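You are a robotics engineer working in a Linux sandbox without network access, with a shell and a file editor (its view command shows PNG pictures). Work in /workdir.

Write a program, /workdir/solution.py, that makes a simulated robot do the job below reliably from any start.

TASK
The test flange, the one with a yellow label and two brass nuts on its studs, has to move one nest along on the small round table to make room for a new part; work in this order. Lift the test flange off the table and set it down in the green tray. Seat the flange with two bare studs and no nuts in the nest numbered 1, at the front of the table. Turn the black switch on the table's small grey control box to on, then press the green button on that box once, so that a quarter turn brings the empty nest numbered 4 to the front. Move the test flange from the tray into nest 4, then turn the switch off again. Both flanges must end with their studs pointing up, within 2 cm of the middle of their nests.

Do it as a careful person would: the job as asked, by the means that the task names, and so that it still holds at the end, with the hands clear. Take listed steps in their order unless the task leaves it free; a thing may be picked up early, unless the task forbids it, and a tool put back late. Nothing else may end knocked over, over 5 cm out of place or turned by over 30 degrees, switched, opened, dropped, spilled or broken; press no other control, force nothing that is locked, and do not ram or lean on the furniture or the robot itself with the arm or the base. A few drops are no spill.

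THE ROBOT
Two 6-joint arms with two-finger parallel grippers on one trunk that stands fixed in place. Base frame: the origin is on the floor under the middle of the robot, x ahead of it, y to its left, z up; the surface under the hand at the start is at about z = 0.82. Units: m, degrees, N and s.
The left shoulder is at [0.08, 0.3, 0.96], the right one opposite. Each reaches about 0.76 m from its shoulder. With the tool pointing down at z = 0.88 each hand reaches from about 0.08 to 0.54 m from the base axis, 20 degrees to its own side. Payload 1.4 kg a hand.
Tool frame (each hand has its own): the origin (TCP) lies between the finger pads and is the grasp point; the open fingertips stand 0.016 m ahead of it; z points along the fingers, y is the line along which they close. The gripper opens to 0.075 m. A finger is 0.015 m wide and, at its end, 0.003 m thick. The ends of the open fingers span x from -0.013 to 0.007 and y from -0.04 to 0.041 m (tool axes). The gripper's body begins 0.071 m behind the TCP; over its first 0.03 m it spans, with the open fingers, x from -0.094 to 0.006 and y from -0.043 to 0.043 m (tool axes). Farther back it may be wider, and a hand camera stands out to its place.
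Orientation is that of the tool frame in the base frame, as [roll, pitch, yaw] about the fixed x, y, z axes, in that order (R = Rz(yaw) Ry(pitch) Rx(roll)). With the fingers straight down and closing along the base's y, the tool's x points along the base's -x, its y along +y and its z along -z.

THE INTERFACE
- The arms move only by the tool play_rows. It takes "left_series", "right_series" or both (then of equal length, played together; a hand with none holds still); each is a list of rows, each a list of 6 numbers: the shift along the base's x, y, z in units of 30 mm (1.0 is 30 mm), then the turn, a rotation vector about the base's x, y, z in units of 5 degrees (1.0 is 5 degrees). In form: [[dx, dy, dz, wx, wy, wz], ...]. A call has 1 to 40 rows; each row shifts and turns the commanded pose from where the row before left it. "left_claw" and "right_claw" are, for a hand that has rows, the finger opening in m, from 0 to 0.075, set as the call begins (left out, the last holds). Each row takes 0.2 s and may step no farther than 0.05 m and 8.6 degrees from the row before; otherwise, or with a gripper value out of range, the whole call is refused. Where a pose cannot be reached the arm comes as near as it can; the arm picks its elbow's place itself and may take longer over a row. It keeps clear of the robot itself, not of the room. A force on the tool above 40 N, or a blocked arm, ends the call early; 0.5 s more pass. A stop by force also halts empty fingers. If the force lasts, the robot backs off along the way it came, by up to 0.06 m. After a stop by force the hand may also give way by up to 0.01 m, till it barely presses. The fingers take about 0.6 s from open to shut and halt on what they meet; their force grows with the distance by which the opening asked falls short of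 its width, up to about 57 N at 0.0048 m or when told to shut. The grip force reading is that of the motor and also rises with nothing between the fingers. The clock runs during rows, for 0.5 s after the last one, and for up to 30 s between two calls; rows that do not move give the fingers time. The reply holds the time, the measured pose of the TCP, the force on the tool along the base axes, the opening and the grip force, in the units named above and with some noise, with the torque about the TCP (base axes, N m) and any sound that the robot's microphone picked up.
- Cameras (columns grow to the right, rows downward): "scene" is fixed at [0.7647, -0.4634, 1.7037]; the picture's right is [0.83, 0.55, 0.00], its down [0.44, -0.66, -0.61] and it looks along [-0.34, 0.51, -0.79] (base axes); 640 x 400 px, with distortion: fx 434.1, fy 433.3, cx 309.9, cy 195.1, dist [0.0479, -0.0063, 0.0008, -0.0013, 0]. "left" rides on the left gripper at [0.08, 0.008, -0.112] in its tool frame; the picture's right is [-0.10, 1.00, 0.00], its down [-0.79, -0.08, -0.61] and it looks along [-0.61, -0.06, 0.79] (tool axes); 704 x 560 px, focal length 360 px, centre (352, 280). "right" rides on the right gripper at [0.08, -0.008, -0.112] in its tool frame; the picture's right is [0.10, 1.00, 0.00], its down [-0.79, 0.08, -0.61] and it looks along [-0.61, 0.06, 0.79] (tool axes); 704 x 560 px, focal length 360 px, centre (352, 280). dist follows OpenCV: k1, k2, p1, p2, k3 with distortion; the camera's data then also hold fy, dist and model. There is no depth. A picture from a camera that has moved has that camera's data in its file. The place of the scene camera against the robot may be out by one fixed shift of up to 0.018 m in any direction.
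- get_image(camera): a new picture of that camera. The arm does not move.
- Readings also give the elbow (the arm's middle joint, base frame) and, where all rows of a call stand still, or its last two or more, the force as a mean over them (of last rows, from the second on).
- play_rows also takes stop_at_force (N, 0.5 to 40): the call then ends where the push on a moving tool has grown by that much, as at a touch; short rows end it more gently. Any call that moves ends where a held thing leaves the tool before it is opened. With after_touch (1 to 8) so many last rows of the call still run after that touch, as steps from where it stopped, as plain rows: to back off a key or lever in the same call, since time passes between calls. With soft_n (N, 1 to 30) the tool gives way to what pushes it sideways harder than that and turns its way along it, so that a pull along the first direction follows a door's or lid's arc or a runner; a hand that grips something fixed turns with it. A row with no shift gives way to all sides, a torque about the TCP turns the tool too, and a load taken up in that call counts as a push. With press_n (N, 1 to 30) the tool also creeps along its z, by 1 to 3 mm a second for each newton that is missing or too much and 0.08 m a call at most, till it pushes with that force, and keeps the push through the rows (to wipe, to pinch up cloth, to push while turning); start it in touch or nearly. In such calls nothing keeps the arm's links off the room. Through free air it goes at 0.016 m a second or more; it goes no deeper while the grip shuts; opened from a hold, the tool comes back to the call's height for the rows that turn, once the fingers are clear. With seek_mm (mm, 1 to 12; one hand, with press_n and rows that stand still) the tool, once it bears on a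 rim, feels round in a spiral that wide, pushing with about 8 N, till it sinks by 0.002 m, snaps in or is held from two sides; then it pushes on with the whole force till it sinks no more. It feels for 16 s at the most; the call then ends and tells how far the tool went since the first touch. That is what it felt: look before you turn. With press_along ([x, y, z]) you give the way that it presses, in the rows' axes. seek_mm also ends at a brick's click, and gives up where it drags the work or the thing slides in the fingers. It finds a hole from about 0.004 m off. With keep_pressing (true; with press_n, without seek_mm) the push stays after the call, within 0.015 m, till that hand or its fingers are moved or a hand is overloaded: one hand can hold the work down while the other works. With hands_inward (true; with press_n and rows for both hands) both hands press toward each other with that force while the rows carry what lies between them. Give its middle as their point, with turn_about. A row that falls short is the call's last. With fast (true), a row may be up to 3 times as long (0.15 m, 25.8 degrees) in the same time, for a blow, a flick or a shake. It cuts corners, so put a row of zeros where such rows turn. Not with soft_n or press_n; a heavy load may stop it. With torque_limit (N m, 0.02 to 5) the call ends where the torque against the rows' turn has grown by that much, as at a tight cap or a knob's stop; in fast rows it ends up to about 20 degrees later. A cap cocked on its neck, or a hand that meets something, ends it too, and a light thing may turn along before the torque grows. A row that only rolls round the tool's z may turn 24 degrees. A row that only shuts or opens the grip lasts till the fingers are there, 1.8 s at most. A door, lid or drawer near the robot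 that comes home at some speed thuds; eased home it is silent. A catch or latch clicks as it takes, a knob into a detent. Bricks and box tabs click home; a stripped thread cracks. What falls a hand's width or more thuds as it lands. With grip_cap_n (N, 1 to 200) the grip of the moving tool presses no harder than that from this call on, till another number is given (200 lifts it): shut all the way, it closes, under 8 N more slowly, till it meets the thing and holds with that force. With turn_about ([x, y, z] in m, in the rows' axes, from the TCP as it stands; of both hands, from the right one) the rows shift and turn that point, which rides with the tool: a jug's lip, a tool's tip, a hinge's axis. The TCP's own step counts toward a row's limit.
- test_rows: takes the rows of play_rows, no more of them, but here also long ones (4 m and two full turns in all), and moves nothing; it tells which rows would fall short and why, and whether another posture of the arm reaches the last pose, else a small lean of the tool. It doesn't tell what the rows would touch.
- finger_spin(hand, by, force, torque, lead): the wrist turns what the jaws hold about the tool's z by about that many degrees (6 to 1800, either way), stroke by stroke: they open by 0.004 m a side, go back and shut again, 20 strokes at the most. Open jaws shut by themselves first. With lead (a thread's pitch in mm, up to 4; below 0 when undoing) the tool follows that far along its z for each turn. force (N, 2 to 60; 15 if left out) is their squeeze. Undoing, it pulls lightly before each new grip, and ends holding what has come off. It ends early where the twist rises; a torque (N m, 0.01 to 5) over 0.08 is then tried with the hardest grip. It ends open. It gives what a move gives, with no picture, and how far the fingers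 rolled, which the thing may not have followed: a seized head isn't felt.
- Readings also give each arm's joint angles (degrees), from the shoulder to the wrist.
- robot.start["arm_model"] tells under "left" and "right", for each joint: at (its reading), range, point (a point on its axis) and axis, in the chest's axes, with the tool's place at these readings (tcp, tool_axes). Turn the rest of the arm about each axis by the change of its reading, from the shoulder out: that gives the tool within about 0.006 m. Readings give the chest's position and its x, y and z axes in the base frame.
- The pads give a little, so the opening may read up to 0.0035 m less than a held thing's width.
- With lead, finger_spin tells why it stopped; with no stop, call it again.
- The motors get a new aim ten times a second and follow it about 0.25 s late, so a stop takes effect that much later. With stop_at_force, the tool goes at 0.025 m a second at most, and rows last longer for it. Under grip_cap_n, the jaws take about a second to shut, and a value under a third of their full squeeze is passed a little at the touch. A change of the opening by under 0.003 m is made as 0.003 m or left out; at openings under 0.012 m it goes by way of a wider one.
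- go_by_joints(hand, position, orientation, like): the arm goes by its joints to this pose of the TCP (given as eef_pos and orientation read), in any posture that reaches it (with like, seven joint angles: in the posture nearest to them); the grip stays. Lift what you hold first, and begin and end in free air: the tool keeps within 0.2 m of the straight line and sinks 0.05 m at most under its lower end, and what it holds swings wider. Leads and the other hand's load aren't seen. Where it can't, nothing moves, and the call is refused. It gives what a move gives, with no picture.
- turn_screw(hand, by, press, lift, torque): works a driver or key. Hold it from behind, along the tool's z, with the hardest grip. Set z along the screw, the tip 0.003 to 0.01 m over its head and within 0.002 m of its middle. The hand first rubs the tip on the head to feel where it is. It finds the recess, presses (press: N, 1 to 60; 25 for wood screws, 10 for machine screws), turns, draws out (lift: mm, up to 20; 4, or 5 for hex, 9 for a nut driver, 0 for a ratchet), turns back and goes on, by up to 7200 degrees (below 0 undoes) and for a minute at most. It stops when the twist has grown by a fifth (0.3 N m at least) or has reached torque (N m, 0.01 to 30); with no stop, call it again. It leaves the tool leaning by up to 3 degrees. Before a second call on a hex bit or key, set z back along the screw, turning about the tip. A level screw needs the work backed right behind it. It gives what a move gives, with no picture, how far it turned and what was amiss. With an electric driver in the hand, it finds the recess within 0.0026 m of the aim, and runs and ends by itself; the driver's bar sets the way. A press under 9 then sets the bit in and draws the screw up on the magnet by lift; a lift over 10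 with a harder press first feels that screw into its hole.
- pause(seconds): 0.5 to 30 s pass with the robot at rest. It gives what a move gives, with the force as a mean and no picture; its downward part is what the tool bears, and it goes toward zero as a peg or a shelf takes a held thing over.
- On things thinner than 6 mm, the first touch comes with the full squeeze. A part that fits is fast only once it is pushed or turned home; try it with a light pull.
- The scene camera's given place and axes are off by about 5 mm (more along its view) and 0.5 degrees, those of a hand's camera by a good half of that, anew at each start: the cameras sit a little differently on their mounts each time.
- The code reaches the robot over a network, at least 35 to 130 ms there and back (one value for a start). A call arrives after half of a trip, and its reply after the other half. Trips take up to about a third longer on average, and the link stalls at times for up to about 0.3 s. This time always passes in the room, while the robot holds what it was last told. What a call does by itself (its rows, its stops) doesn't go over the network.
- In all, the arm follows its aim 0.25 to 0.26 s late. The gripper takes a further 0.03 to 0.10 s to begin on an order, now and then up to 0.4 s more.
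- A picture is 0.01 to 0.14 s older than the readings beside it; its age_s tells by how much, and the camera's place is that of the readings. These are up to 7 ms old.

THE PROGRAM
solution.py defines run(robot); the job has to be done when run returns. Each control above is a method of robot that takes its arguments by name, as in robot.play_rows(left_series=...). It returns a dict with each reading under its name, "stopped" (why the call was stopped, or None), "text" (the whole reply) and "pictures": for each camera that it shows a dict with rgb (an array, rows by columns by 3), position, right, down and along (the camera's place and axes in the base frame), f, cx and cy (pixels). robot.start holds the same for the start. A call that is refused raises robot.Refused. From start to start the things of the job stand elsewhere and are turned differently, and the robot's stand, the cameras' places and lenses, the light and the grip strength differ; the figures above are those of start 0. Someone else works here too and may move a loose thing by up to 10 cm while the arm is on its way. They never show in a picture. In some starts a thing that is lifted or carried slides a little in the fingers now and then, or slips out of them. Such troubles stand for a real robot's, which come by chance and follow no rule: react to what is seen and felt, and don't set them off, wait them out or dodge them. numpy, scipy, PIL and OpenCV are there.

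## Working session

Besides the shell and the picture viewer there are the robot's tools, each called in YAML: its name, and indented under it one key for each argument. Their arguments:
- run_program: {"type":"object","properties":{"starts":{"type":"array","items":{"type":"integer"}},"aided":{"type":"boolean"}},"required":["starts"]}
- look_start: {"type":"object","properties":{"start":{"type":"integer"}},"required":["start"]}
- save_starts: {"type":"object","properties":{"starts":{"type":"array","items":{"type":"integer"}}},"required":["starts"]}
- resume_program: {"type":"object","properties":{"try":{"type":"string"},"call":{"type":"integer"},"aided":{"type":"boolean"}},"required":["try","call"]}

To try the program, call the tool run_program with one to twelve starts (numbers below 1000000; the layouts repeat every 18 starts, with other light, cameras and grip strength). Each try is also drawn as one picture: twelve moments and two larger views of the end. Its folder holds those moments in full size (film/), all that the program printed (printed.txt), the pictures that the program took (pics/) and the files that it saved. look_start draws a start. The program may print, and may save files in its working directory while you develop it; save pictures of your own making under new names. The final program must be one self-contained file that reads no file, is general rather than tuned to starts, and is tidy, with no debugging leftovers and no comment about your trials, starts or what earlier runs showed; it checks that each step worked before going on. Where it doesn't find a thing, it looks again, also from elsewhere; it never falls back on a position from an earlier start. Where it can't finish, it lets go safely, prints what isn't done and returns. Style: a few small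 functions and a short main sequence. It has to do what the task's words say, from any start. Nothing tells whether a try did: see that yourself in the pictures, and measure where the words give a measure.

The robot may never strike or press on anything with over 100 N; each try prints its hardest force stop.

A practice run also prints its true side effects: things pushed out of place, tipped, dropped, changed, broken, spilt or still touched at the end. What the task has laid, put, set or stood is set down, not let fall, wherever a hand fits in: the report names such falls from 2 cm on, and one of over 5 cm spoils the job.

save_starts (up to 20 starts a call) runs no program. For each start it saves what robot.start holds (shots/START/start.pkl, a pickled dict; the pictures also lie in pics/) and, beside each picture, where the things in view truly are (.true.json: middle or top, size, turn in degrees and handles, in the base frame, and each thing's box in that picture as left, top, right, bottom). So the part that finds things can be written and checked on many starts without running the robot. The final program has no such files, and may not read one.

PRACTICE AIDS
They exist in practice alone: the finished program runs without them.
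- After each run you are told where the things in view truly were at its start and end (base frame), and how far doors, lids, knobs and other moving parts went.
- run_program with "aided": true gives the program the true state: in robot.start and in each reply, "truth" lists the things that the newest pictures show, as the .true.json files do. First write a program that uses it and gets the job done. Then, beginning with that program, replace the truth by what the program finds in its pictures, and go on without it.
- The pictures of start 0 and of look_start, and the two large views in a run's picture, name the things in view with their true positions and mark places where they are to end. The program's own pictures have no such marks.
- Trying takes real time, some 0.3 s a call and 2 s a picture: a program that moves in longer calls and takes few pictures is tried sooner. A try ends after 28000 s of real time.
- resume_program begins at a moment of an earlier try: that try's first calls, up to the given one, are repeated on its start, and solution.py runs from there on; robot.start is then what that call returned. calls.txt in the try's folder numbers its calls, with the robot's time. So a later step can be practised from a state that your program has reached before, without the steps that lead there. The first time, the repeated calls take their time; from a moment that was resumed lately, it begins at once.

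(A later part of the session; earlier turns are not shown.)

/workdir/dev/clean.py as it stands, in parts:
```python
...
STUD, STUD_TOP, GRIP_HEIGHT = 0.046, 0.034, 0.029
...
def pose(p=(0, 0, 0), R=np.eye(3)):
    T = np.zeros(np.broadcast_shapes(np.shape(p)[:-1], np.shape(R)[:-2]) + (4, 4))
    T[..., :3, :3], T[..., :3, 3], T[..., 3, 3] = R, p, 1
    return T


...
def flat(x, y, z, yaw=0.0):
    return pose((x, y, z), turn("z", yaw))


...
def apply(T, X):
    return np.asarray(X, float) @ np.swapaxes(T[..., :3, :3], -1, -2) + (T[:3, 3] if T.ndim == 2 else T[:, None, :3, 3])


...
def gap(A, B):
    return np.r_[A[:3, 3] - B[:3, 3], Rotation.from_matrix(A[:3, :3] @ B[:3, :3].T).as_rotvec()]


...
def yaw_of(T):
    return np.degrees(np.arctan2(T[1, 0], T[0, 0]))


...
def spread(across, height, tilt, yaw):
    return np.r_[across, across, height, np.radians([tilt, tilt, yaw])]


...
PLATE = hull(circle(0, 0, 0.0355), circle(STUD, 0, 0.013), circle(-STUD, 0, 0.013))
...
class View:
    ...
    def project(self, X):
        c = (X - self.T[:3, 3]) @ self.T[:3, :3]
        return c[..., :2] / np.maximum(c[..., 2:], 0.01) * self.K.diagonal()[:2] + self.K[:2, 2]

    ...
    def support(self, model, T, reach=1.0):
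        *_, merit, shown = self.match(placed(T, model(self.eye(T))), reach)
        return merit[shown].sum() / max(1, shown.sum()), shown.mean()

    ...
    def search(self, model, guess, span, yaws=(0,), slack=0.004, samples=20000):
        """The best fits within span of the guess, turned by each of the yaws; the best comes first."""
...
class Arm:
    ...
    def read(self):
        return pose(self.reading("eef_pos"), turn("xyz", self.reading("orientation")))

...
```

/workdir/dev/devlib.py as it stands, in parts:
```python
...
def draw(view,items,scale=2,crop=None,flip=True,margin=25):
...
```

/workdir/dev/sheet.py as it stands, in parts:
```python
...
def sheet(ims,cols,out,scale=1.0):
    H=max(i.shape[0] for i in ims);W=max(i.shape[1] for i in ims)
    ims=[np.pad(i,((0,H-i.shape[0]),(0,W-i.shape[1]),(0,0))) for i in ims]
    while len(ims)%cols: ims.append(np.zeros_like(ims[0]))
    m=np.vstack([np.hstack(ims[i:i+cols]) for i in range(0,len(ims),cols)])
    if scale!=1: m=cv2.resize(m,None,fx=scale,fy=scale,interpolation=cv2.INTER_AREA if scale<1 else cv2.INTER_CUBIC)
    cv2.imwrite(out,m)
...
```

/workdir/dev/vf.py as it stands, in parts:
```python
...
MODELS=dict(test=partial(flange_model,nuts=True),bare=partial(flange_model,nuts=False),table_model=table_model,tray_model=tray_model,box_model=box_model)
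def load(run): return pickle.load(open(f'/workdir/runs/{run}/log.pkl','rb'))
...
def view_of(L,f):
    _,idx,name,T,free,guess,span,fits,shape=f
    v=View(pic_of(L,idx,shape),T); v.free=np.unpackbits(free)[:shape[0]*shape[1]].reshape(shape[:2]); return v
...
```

View /workdir/v/a.png

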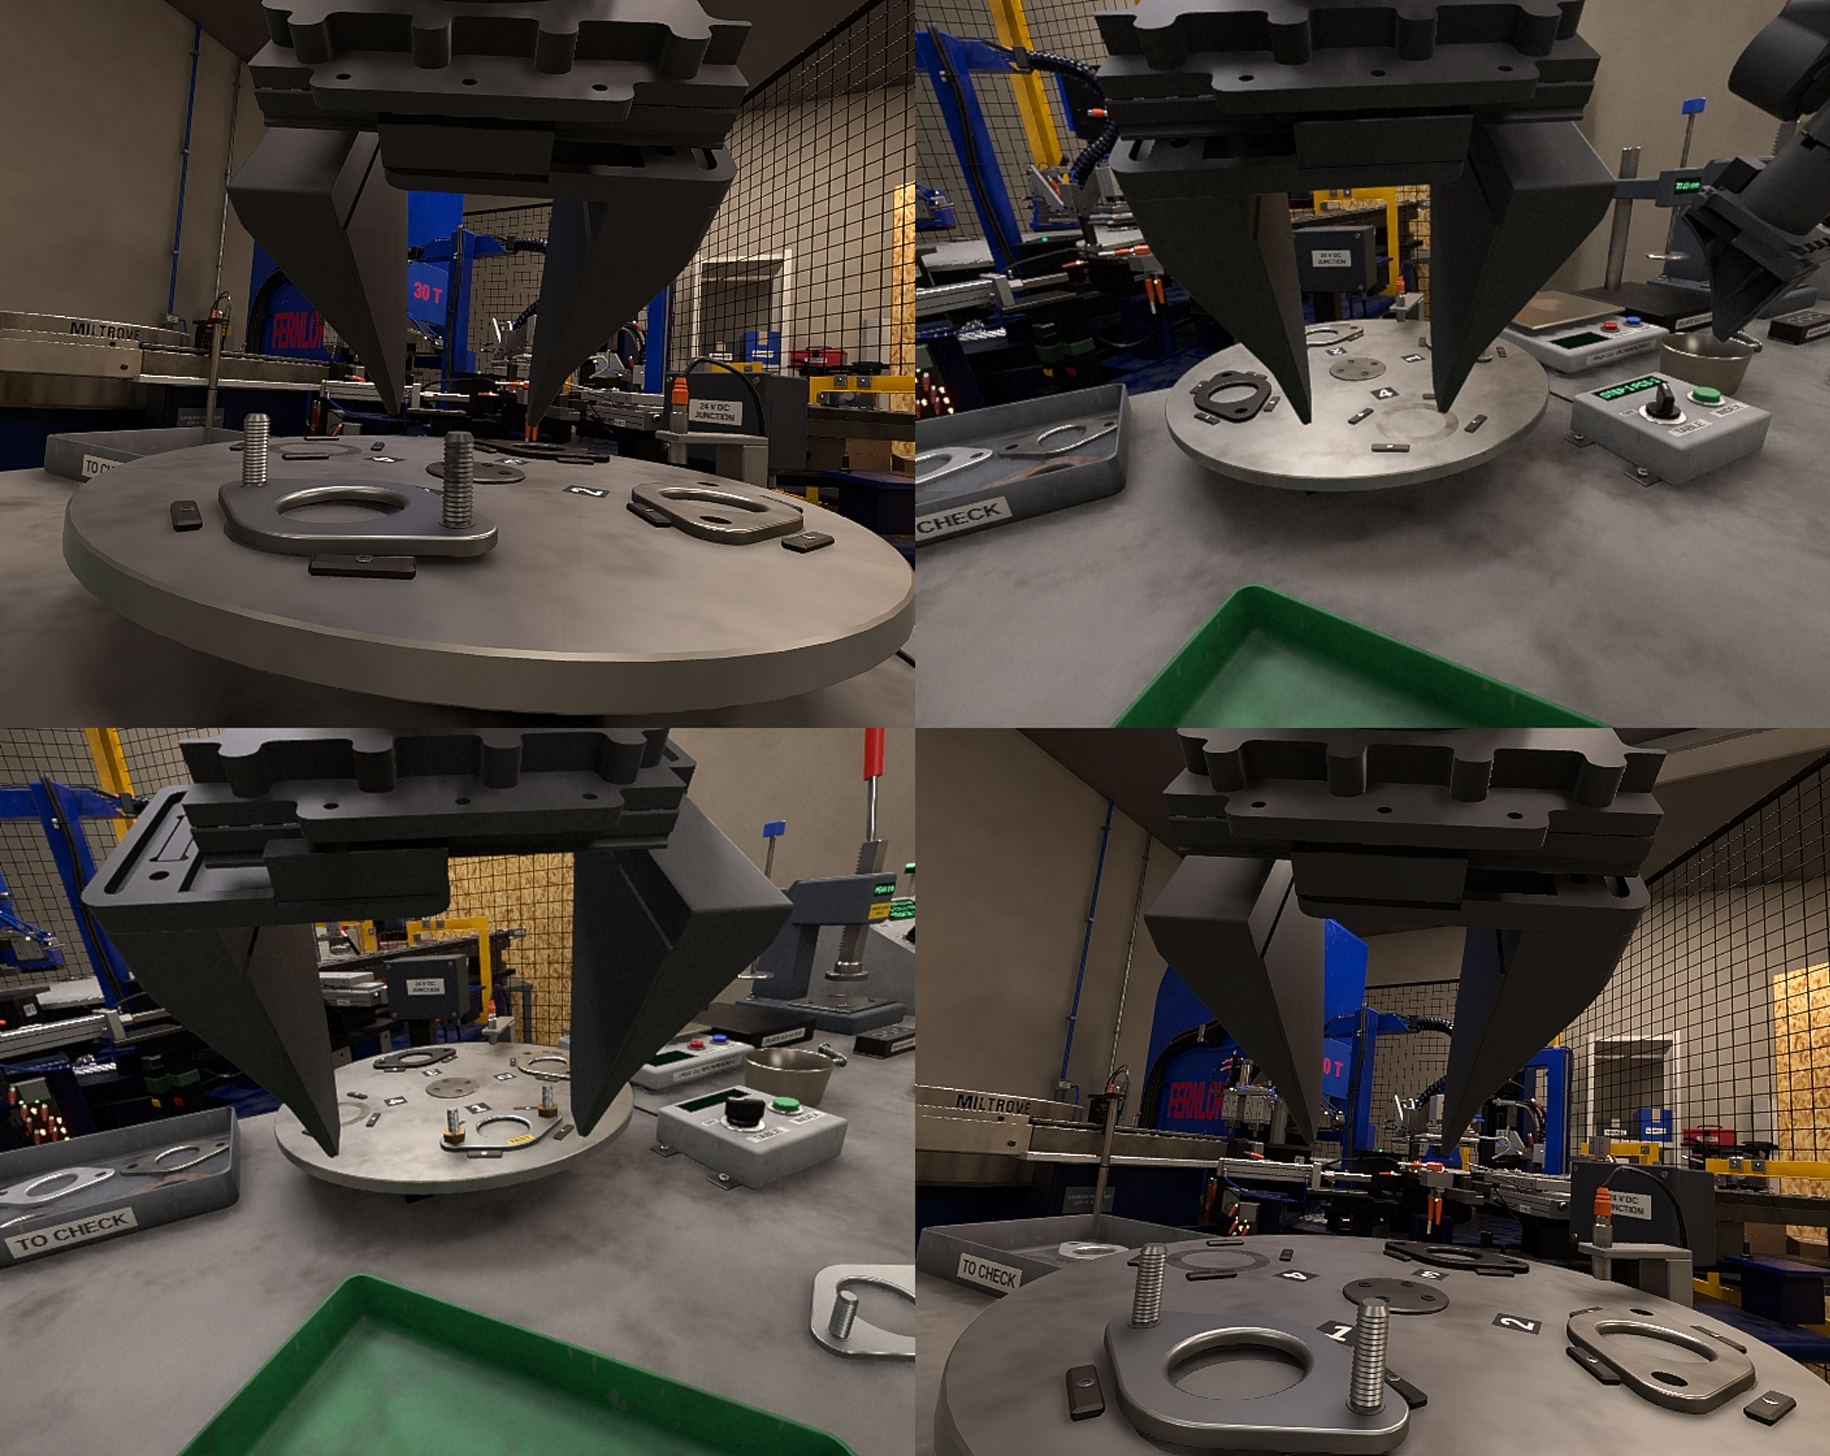

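```bash
cd /workdir/dev && cat > b1.py <<'EOF'
__name__='x'; exec(open('vf.py').read())
L,F=load('005_start1'); ims=[]
for i,ang in ((87,45),(89,45),(101,-45),(103,-45),(139,-45)):
    f=[f for f in F if f[0]=='fit' and f[1]==i][0]; v=view_of(L,f); B=f[7][0][0]
    ims.append(draw(v,[(blade_model,B@flat(0,0,0,ang))],scale=5,crop=True,margin=120))
    print(i,[(a,round(v.support(blade_model,B@flat(0,0,0,a),1.5)[0],2)) for a in range(ang-12,ang+13,3)])
f=[f for f in F if f[0]=='fit' and f[1]==139][0]; v=view_of(L,f); B=f[7][0][0]
ims.append(draw(v,[(box_model,B)],scale=2,crop=True,margin=60))
sheet(ims,3,'/workdir/v/a.png')
EOF
python3 b1.py
```

```text
87 [(33, np.float64(0.22)), (36, np.float64(0.36)), (39, np.float64(0.54)), (42, np.float64(0.66)), (45, np.float64(0.66)), (48, np.float64(0.56)), (51, np.float64(0.46)), (54, np.float64(0.39)), (57, np.float64(0.33))]
89 [(33, np.float64(0.17)), (36, np.float64(0.22)), (39, np.float64(0.34)), (42, np.float64(0.43)), (45, np.float64(0.33)), (48, np.float64(0.39)), (51, np.float64(0.32)), (54, np.float64(0.28)), (57, np.float64(0.14))]
101 [(-57, np.float64(0.66)), (-54, np.float64(0.7)), (-51, np.float64(0.73)), (-48, np.float64(0.7)), (-45, np.float64(0.63)), (-42, np.float64(0.54)), (-39, np.float64(0.46)), (-36, np.float64(0.41)), (-33, np.float64(0.38))]
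103 [(-57, np.float64(0.5)), (-54, np.float64(0.5)), (-51, np.float64(0.43)), (-48, np.float64(0.47)), (-45, np.float64(0.46)), (-42, np.float64(0.43)), (-39, np.float64(0.35)), (-36, np.float64(0.31)), (-33, np.float64(0.27))]
139 [(-57, np.float64(0.69)), (-54, np.float64(0.7)), (-51, np.float64(0.69)), (-48, np.float64(0.64)), (-45, np.float64(0.6)), (-42, np.float64(0.49)), (-39, np.float64(0.4)), (-36, np.float64(0.41)), (-33, np.float64(0.39))]
```

View /workdir/v/a.png

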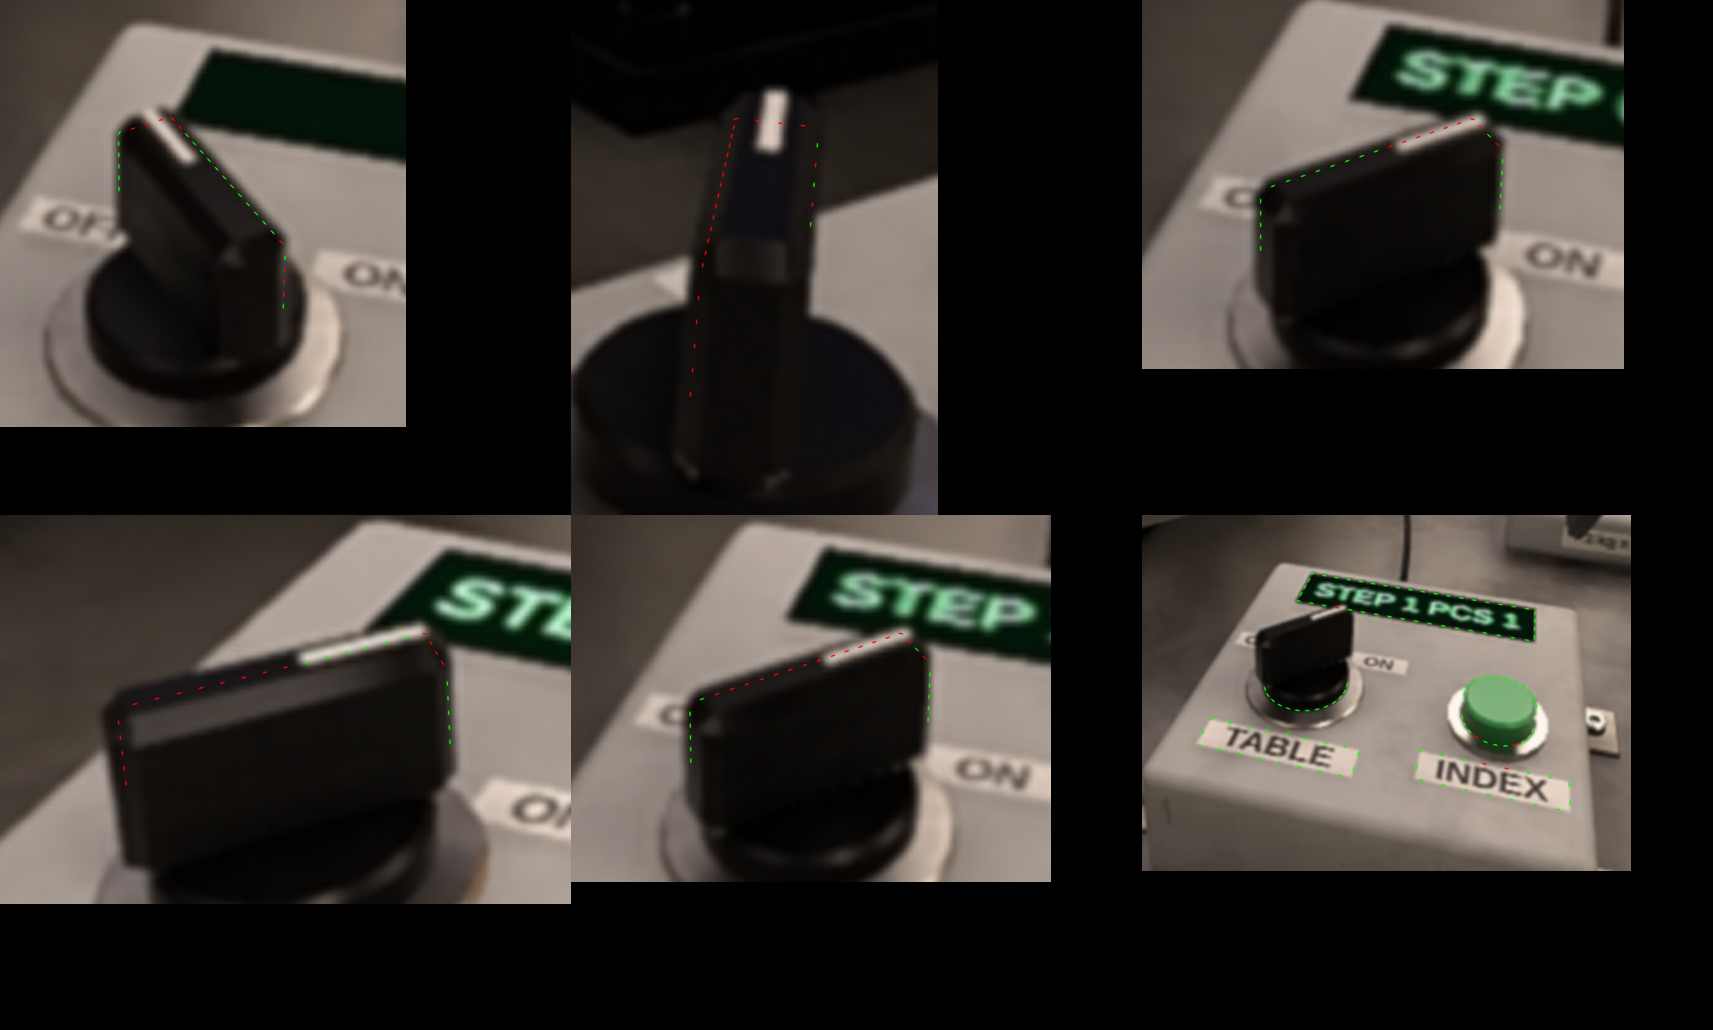

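```bash
cd /workdir/dev && cat > ds.py <<'EOF'
# dataset of (view, flange name, true pose in the view's frame, guess, caller)
__name__='x'; exec(open('/workdir/dev/vf.py').read())
NAMES={'test':'studded test flange','bare':'bare studded flange'}
def true_pose(t):
    T=flat(*t['centre'][:2],t['centre'][2]-0.017,t['yaw']); return T
def dataset(runs):
    D=[]
    for run in runs:
        L,F=load(run); seen=set()
        if 'truth' not in L[0][2]: continue
        tab=None
        for r in L:
            if isinstance(r[2],dict):
                for t in r[2].get('truth',[]):
                    if t['name']=='small round table': tab=np.array(t['pivot'])
        mine=[f for f in F if f[0]=='fit' and f[2]=='table_model' and f[6][0]<0.02][0][5]
        off=np.r_[mine[:2,3]-tab[:2],0]
        for f in F:
            if f[0]!='fit' or f[2] not in NAMES or (f[1],f[2]) in seen: continue
            seen.add((f[1],f[2])); t=[t for t in L[f[1]][2]['truth'] if t['name']==NAMES[f[2]]]
            if not t: continue
            T=pose(off)@true_pose(t[0])
            if abs((yaw_of(T)-yaw_of(f[5])+180)%360-180)>90: T=T@flat(0,0,0,180)
            D.append(dict(run=run,idx=f[1],name=f[2],view=view_of(L,f),true=T,tilt=t[0]['tilt'],guess=f[5],span=f[6],fits=f[7],who=L[f[1]][3],table=mine,scene=f[8][0]==400,L=L,F=F))
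    return D
EOF
cat > f1.py <<'EOF'
exec(open('ds.py').read())
ims=[]
for d in dataset(['005_start1']):
    v=d['view']; m=MODELS[d['name']]
    t0=time.time(); f=v.search(m,d['true'],spread(0.002,0.002,max(1,d['tilt']),1),slack=0.001,samples=5000)[0]
    print(d['idx'],d['name'],d['who'][:12],'true tilt',d['tilt'],'fit',(gap(f.pose,d['true'])[:3]*1000).round(1),np.degrees(gap(f.pose,d['true'])[3:]).round(1),round(f.support,2),'| was',round(d['fits'][0][1],2),(gap(d['fits'][0][0],d['true'])[:3]*1000).round(1),'| guess',(gap(d['guess'],f.pose)[:3]*1000).round(1),np.degrees(gap(d['guess'],f.pose)[3:]).round(1),round(time.time()-t0,2))
    if not d['scene'] and d['idx']>2:
        im=draw(v,[(m,f.pose)],scale=2,crop=True,margin=30); cv2.putText(im,f"{d['idx']} {f.support:.2f}",(5,18),0,0.6,(0,255,255),2); ims.append(im)
sheet(ims,3,'/workdir/v/a.png')
EOF
python3 f1.py
```

```text
2 test sight_table< true tilt 0 fit [ 0.3 -0.7  0.9] [0.  0.2 0. ] 0.68 | was 0.33 [110.6 -48.5 -67.4] | guess [ -1.3  -4.2 -68.9] [ 0.2 -0.2 90. ] 0.37
0 bare  true tilt 0 fit [-0.4 -0.8 -0.2] [ 0.2 -0.   0.1] 0.54 | was 0.57 [-0.2 -1.8  0.2] | guess [ 30.4 139.    0.2] [-0.1 -0.1 89.9] 0.15
6 test look_for<pic true tilt 0 fit [-0.1 -0.5 -0.1] [ 0.  -0.1  0. ] 0.6 | was 0.6 [-0.2 -0.5 -0.2] | guess [ 0.4 -0.3  1.1] [0.1 0.5 0.5] 0.24
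17 test set_down<tra true tilt 1 fit [-0.2 -0.3  0.3] [ 0.6  0.2 -0. ] 0.51 | was 0.54 [-3.5 -9.4  1.8] | guess [ 2.1 -1.2  2.8] [-0.5 -0.3  1.5] 0.23
23 test look_for<tra true tilt 0 fit [-1.4 -1.   1.5] [-0.8 -0.1 -0.3] 0.46 | was 0.36 [  3.2 -12.5   9.1] | guess [-3.1 -7.9 -2.5] [ 0.8  0.2 10.7] 0.2
26 test views<find<l true tilt 0 fit [-0.7  0.7  0.9] [-0.   0.  -0.1] 0.48 | was 0.47 [-3.2  5.4 -3.9] | guess [-3.9 -9.6 -4.9] [  0.   -0.  -79.9] 0.18
29 bare look_for<pic true tilt 0 fit [-0.6  2.9  2.4] [-0.1  0.2 -0. ] 0.61 | was 0.61 [-0.3  3.3  2.2] | guess [ 0.4 -4.7 -2.2] [ 0.2 -0.2  1.1] 0.19
40 bare set_down<tra true tilt 5 fit [-0.2  0.5  0.6] [-2.6  4.3  0.1] 0.57 | was 0.5 [ 6.1 -2.1 -2.1] | guess [ 3.7  0.  -1.8] [ 2.  -4.1 -3.6] 0.23
47 bare look_for<tra true tilt 4 fit [-1.2  0.4 -0.1] [-1.3  4.4  0.3] 0.48 | was 0.42 [ 1.2  1.6 -3. ] | guess [10.1 -2.8 -2.9] [ 1.1 -4.5 -4.3] 0.25
49 bare look_for<pic true tilt 4 fit [-0.8  0.8 -0.2] [-0.1  4.5 -0. ] 0.46 | was 0.44 [-6.4 -2.9 -0.2] | guess [ 2.   0.8 -2.8] [ 0.5 -4.   1.2] 0.21
57 bare set_down<tra true tilt 5 fit [-0.8  0.3  0.6] [-2.   4.1  0.3] 0.51 | was 0.47 [-7.8 -7.5 -0.9] | guess [-6.1 -5.1 -0.3] [ 1.6 -4.1 -2.5] 0.26
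64 bare look_for<tra true tilt 3 fit [0.1 1.  0.4] [ 1.2 -2.3 -0.2] 0.56 | was 0.55 [0.1 1.1 0.3] | guess [-2.5 -7.8 -2.4] [-1.2  2.2  1. ] 0.23
66 bare look_for<pic true tilt 3 fit [-0.1  0.4 -1.5] [-0.4  0.9  0.1] 0.39 | was 0.44 [ 2.7  2.2 -3. ] | guess [0.2 0.7 1.8] [ 1.5 -3.  -0.6] 0.21
77 bare set_down<tra true tilt 1 fit [-0.1 -0.5  1.4] [-0.7 -0.5  0.3] 0.67 | was 0.69 [ 0.7 -0.1  1.3] | guess [ 4.   0.4 -3. ] [-0.3  1.8 -3.2] 0.21
84 bare look_for<tra true tilt 3 fit [ 0.9 -0.5  0.2] [-1.6 -2.3 -0.3] 0.52 | was 0.45 [ 8.2 12.6 -5.1] | guess [-0.3  3.2 -2.2] [1.6 2.3 1.2] 0.21
117 test look_for<pic true tilt 0 fit [-0.2 -1.3  1.2] [-0.6 -0.3  0.3] 0.63 | was 0.64 [ 0.  -1.5  1.1] | guess [-3.   6.6 -5.1] [ 0.6  0.4 -0.6] 0.23
128 test set_down<tra true tilt 1 fit [1.  0.3 2.7] [0.1 0.5 0.2] 0.73 | was 0.74 [ 0.9 -0.1  2.7] | guess [ 1.7 -1.2  4.7] [-0.6 -0.8  0.1] 0.23
136 test look_for<tra true tilt 0 fit [-0.7 -1.6 -0.5] [ 0.  -0.   0.4] 0.63 | was 0.66 [-1.  -1.6 -0.3] | guess [-0.6  2.6  0.5] [-0.   0.   0.6] 0.23
```

View /workdir/v/a.png

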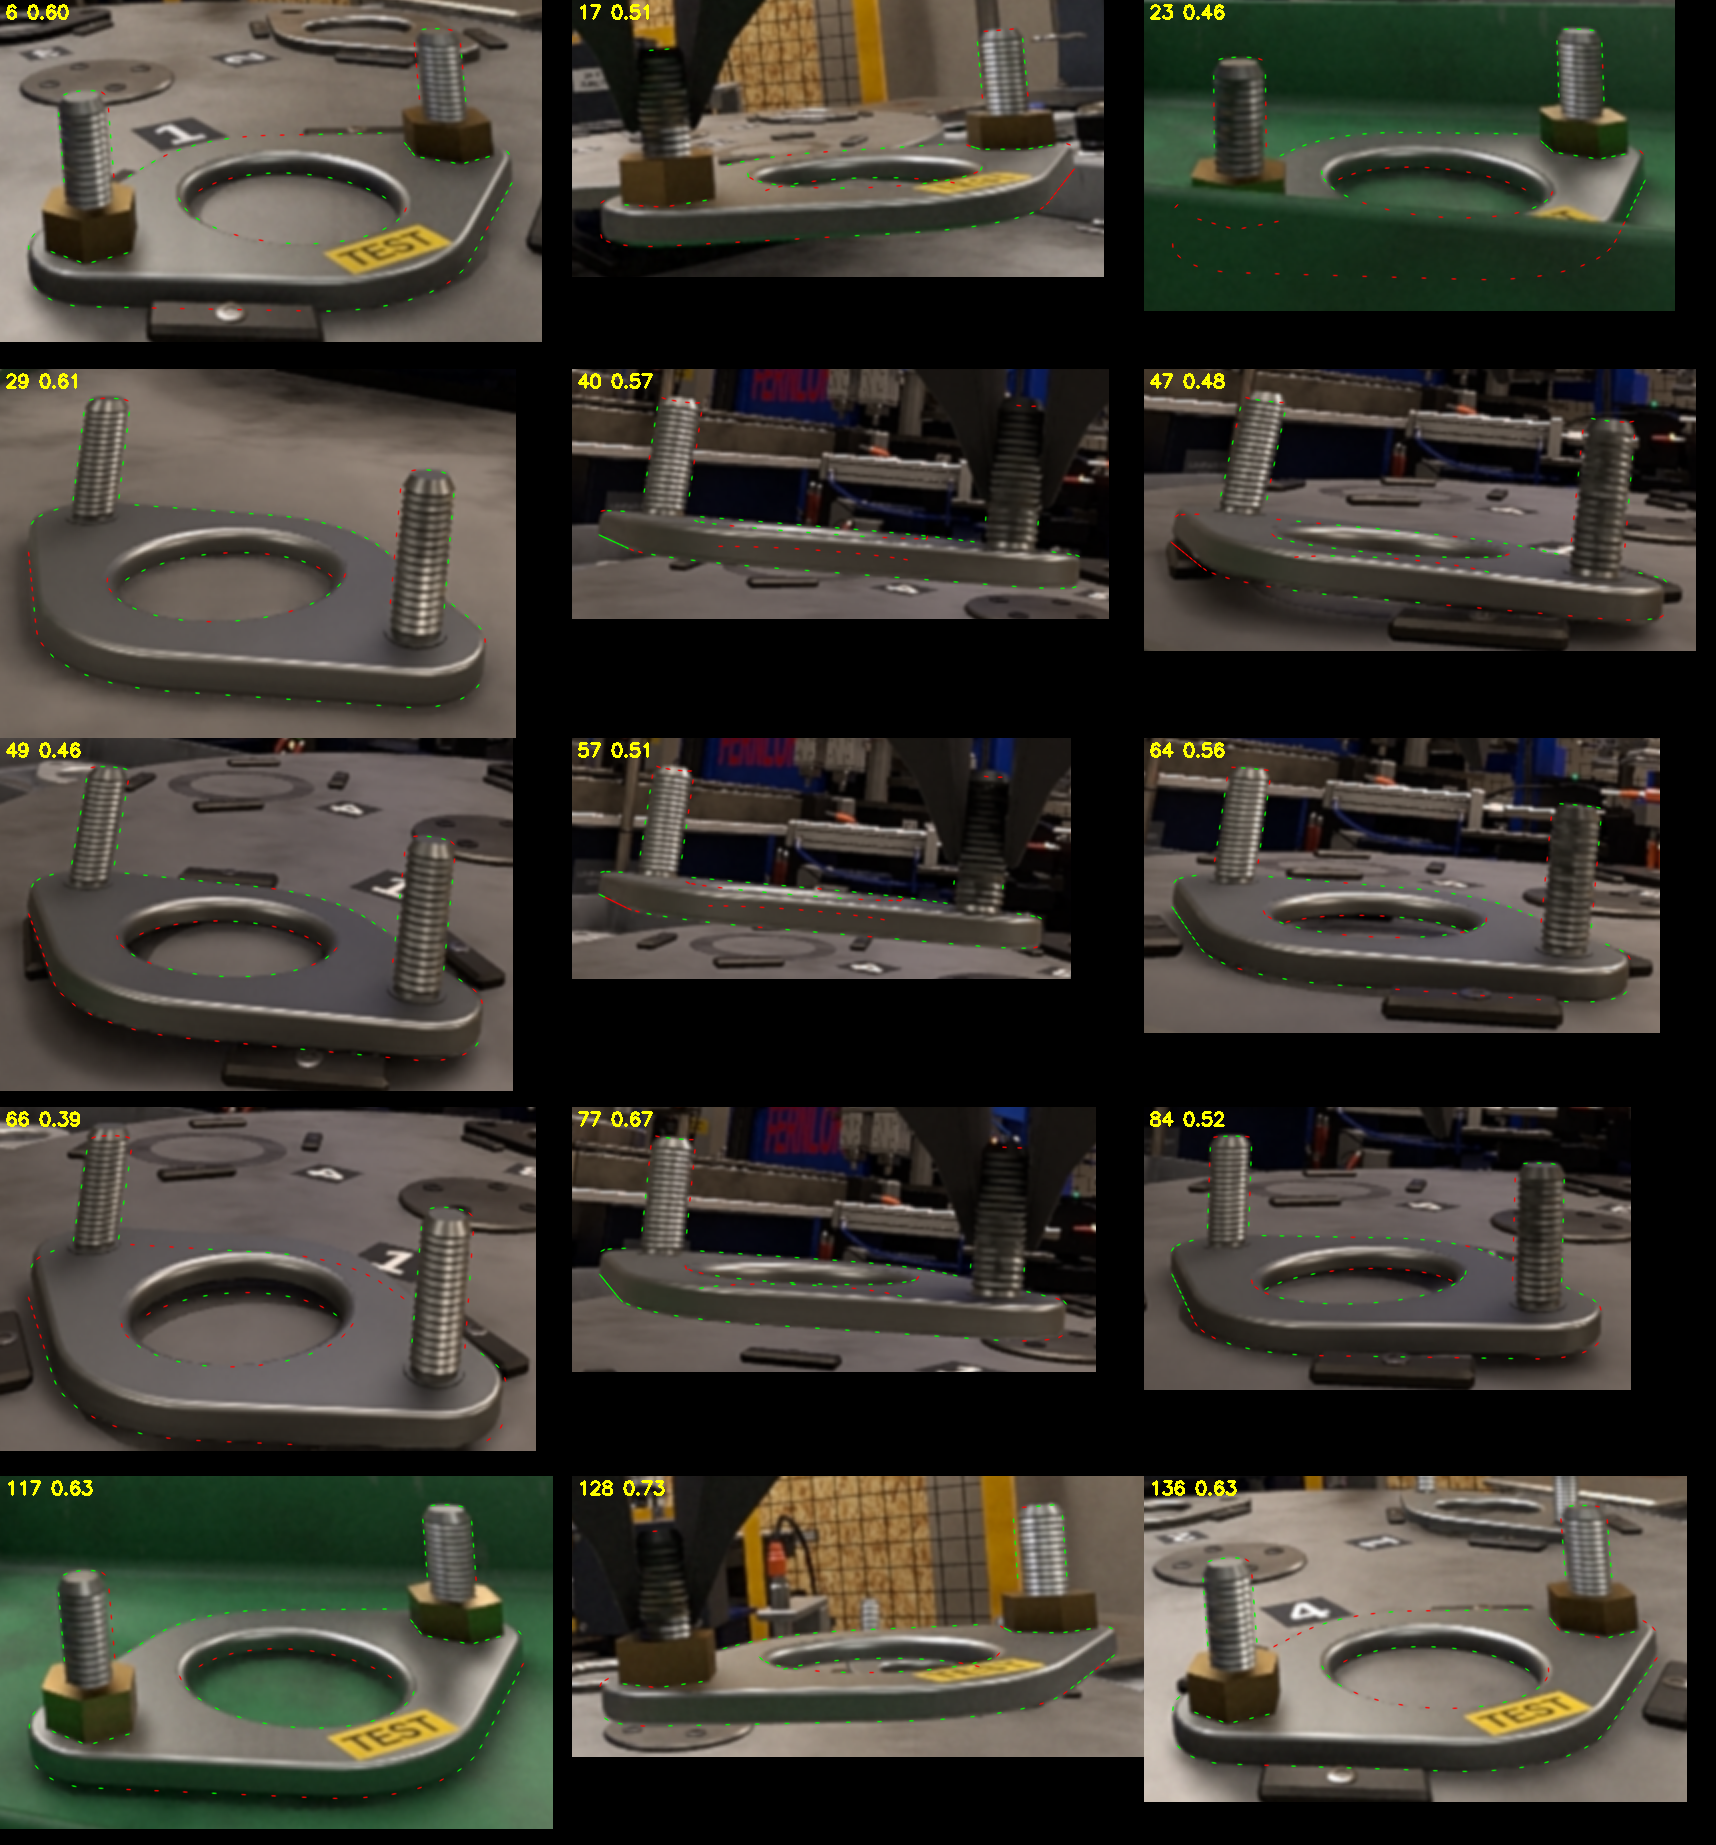

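```bash
cd /workdir/dev && cat tune.py && python3 - <<'EOF'
exec(open('ds.py').read())
D={d['idx']:d for d in dataset(['005_start1'])}
ims=[]
for i in (29,136):
    d=D[i]; v=d['view']; uv=v.project(apply(d['true'],np.vstack([np.c_[PLATE,0*PLATE[:,0]],[[STUD,0,.04],[-STUD,0,.04]]])))
    a=uv.min(0).astype(int)-10; b=uv.max(0).astype(int)+10
    ims.append(v.picture['rgb'][max(a[1],0):b[1],a[0]:b[0],::-1][::-1,::-1].copy())
sheet(ims,1,'/workdir/v/a.png',4.5)
EOF
```

```text
def tune(items,model,P,psig,iters=6,reaches=(3,3,2,1.5,1.5,1.2,1,1),quiet=False):
    """items: [view,T,prior,sigma,*extra]; model(P,eye,*extra)"""
    P=np.array(P,float); P0=P.copy(); n=len(P); psig=np.broadcast_to(psig,(n,))
    for it in range(iters):
        H=np.diag(psig**-2.0); b=(P0-P)/psig**2; qs=[]; reach=reaches[min(it,len(reaches)-1)]
        for I in items:
            v,T,T0,sig=I[:4]; ex=I[4:]
            f=v.refine(lambda e:model(P,e,*ex),T,T0,sig,reach); I[1]=T=f.pose; qs.append(f.support)
            eye=v.eye(T); E0=model(P,eye,*ex); E=placed(T,E0); uv,nn,off,w,seen=v.match(E,reach)
            G=np.stack([((v.project(E[:,:3]+1e-5*e)-uv)*nn).sum(1)/1e-5 for e in np.eye(3)],1); Jt=np.c_[G,np.cross(E[:,:3]-T[:3,3],G)]
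            cols=[]
            for e in np.eye(n):
                E1=model(P+1e-7*e,eye,*ex)
                cols.append(((v.project(placed(T,E1)[:,:3])-uv)*nn).sum(1)/1e-7 if E1.shape==E0.shape else np.zeros(len(E0)))
            Jp=np.stack(cols,1); Jp[np.abs(Jp)>2e4]=0; W=w*seen/(1+(off/(.6*reach))**2)/2
            A=Jt.T@(Jt*W[:,None])+np.diag(sig**-2.); B=Jt.T@(Jp*W[:,None]); rt=Jt.T@(W*off)-gap(T,T0)/sig**2
            H+=Jp.T@(Jp*W[:,None])-B.T@np.linalg.solve(A,B); b+=Jp.T@(W*off)-B.T@np.linalg.solve(A,rt)
        P=P+np.linalg.solve(H,b)
        if not quiet or it==iters-1: print((P*1000).round(1).tolist(),np.round([np.min(qs),np.mean(qs)],2))
    return P
```

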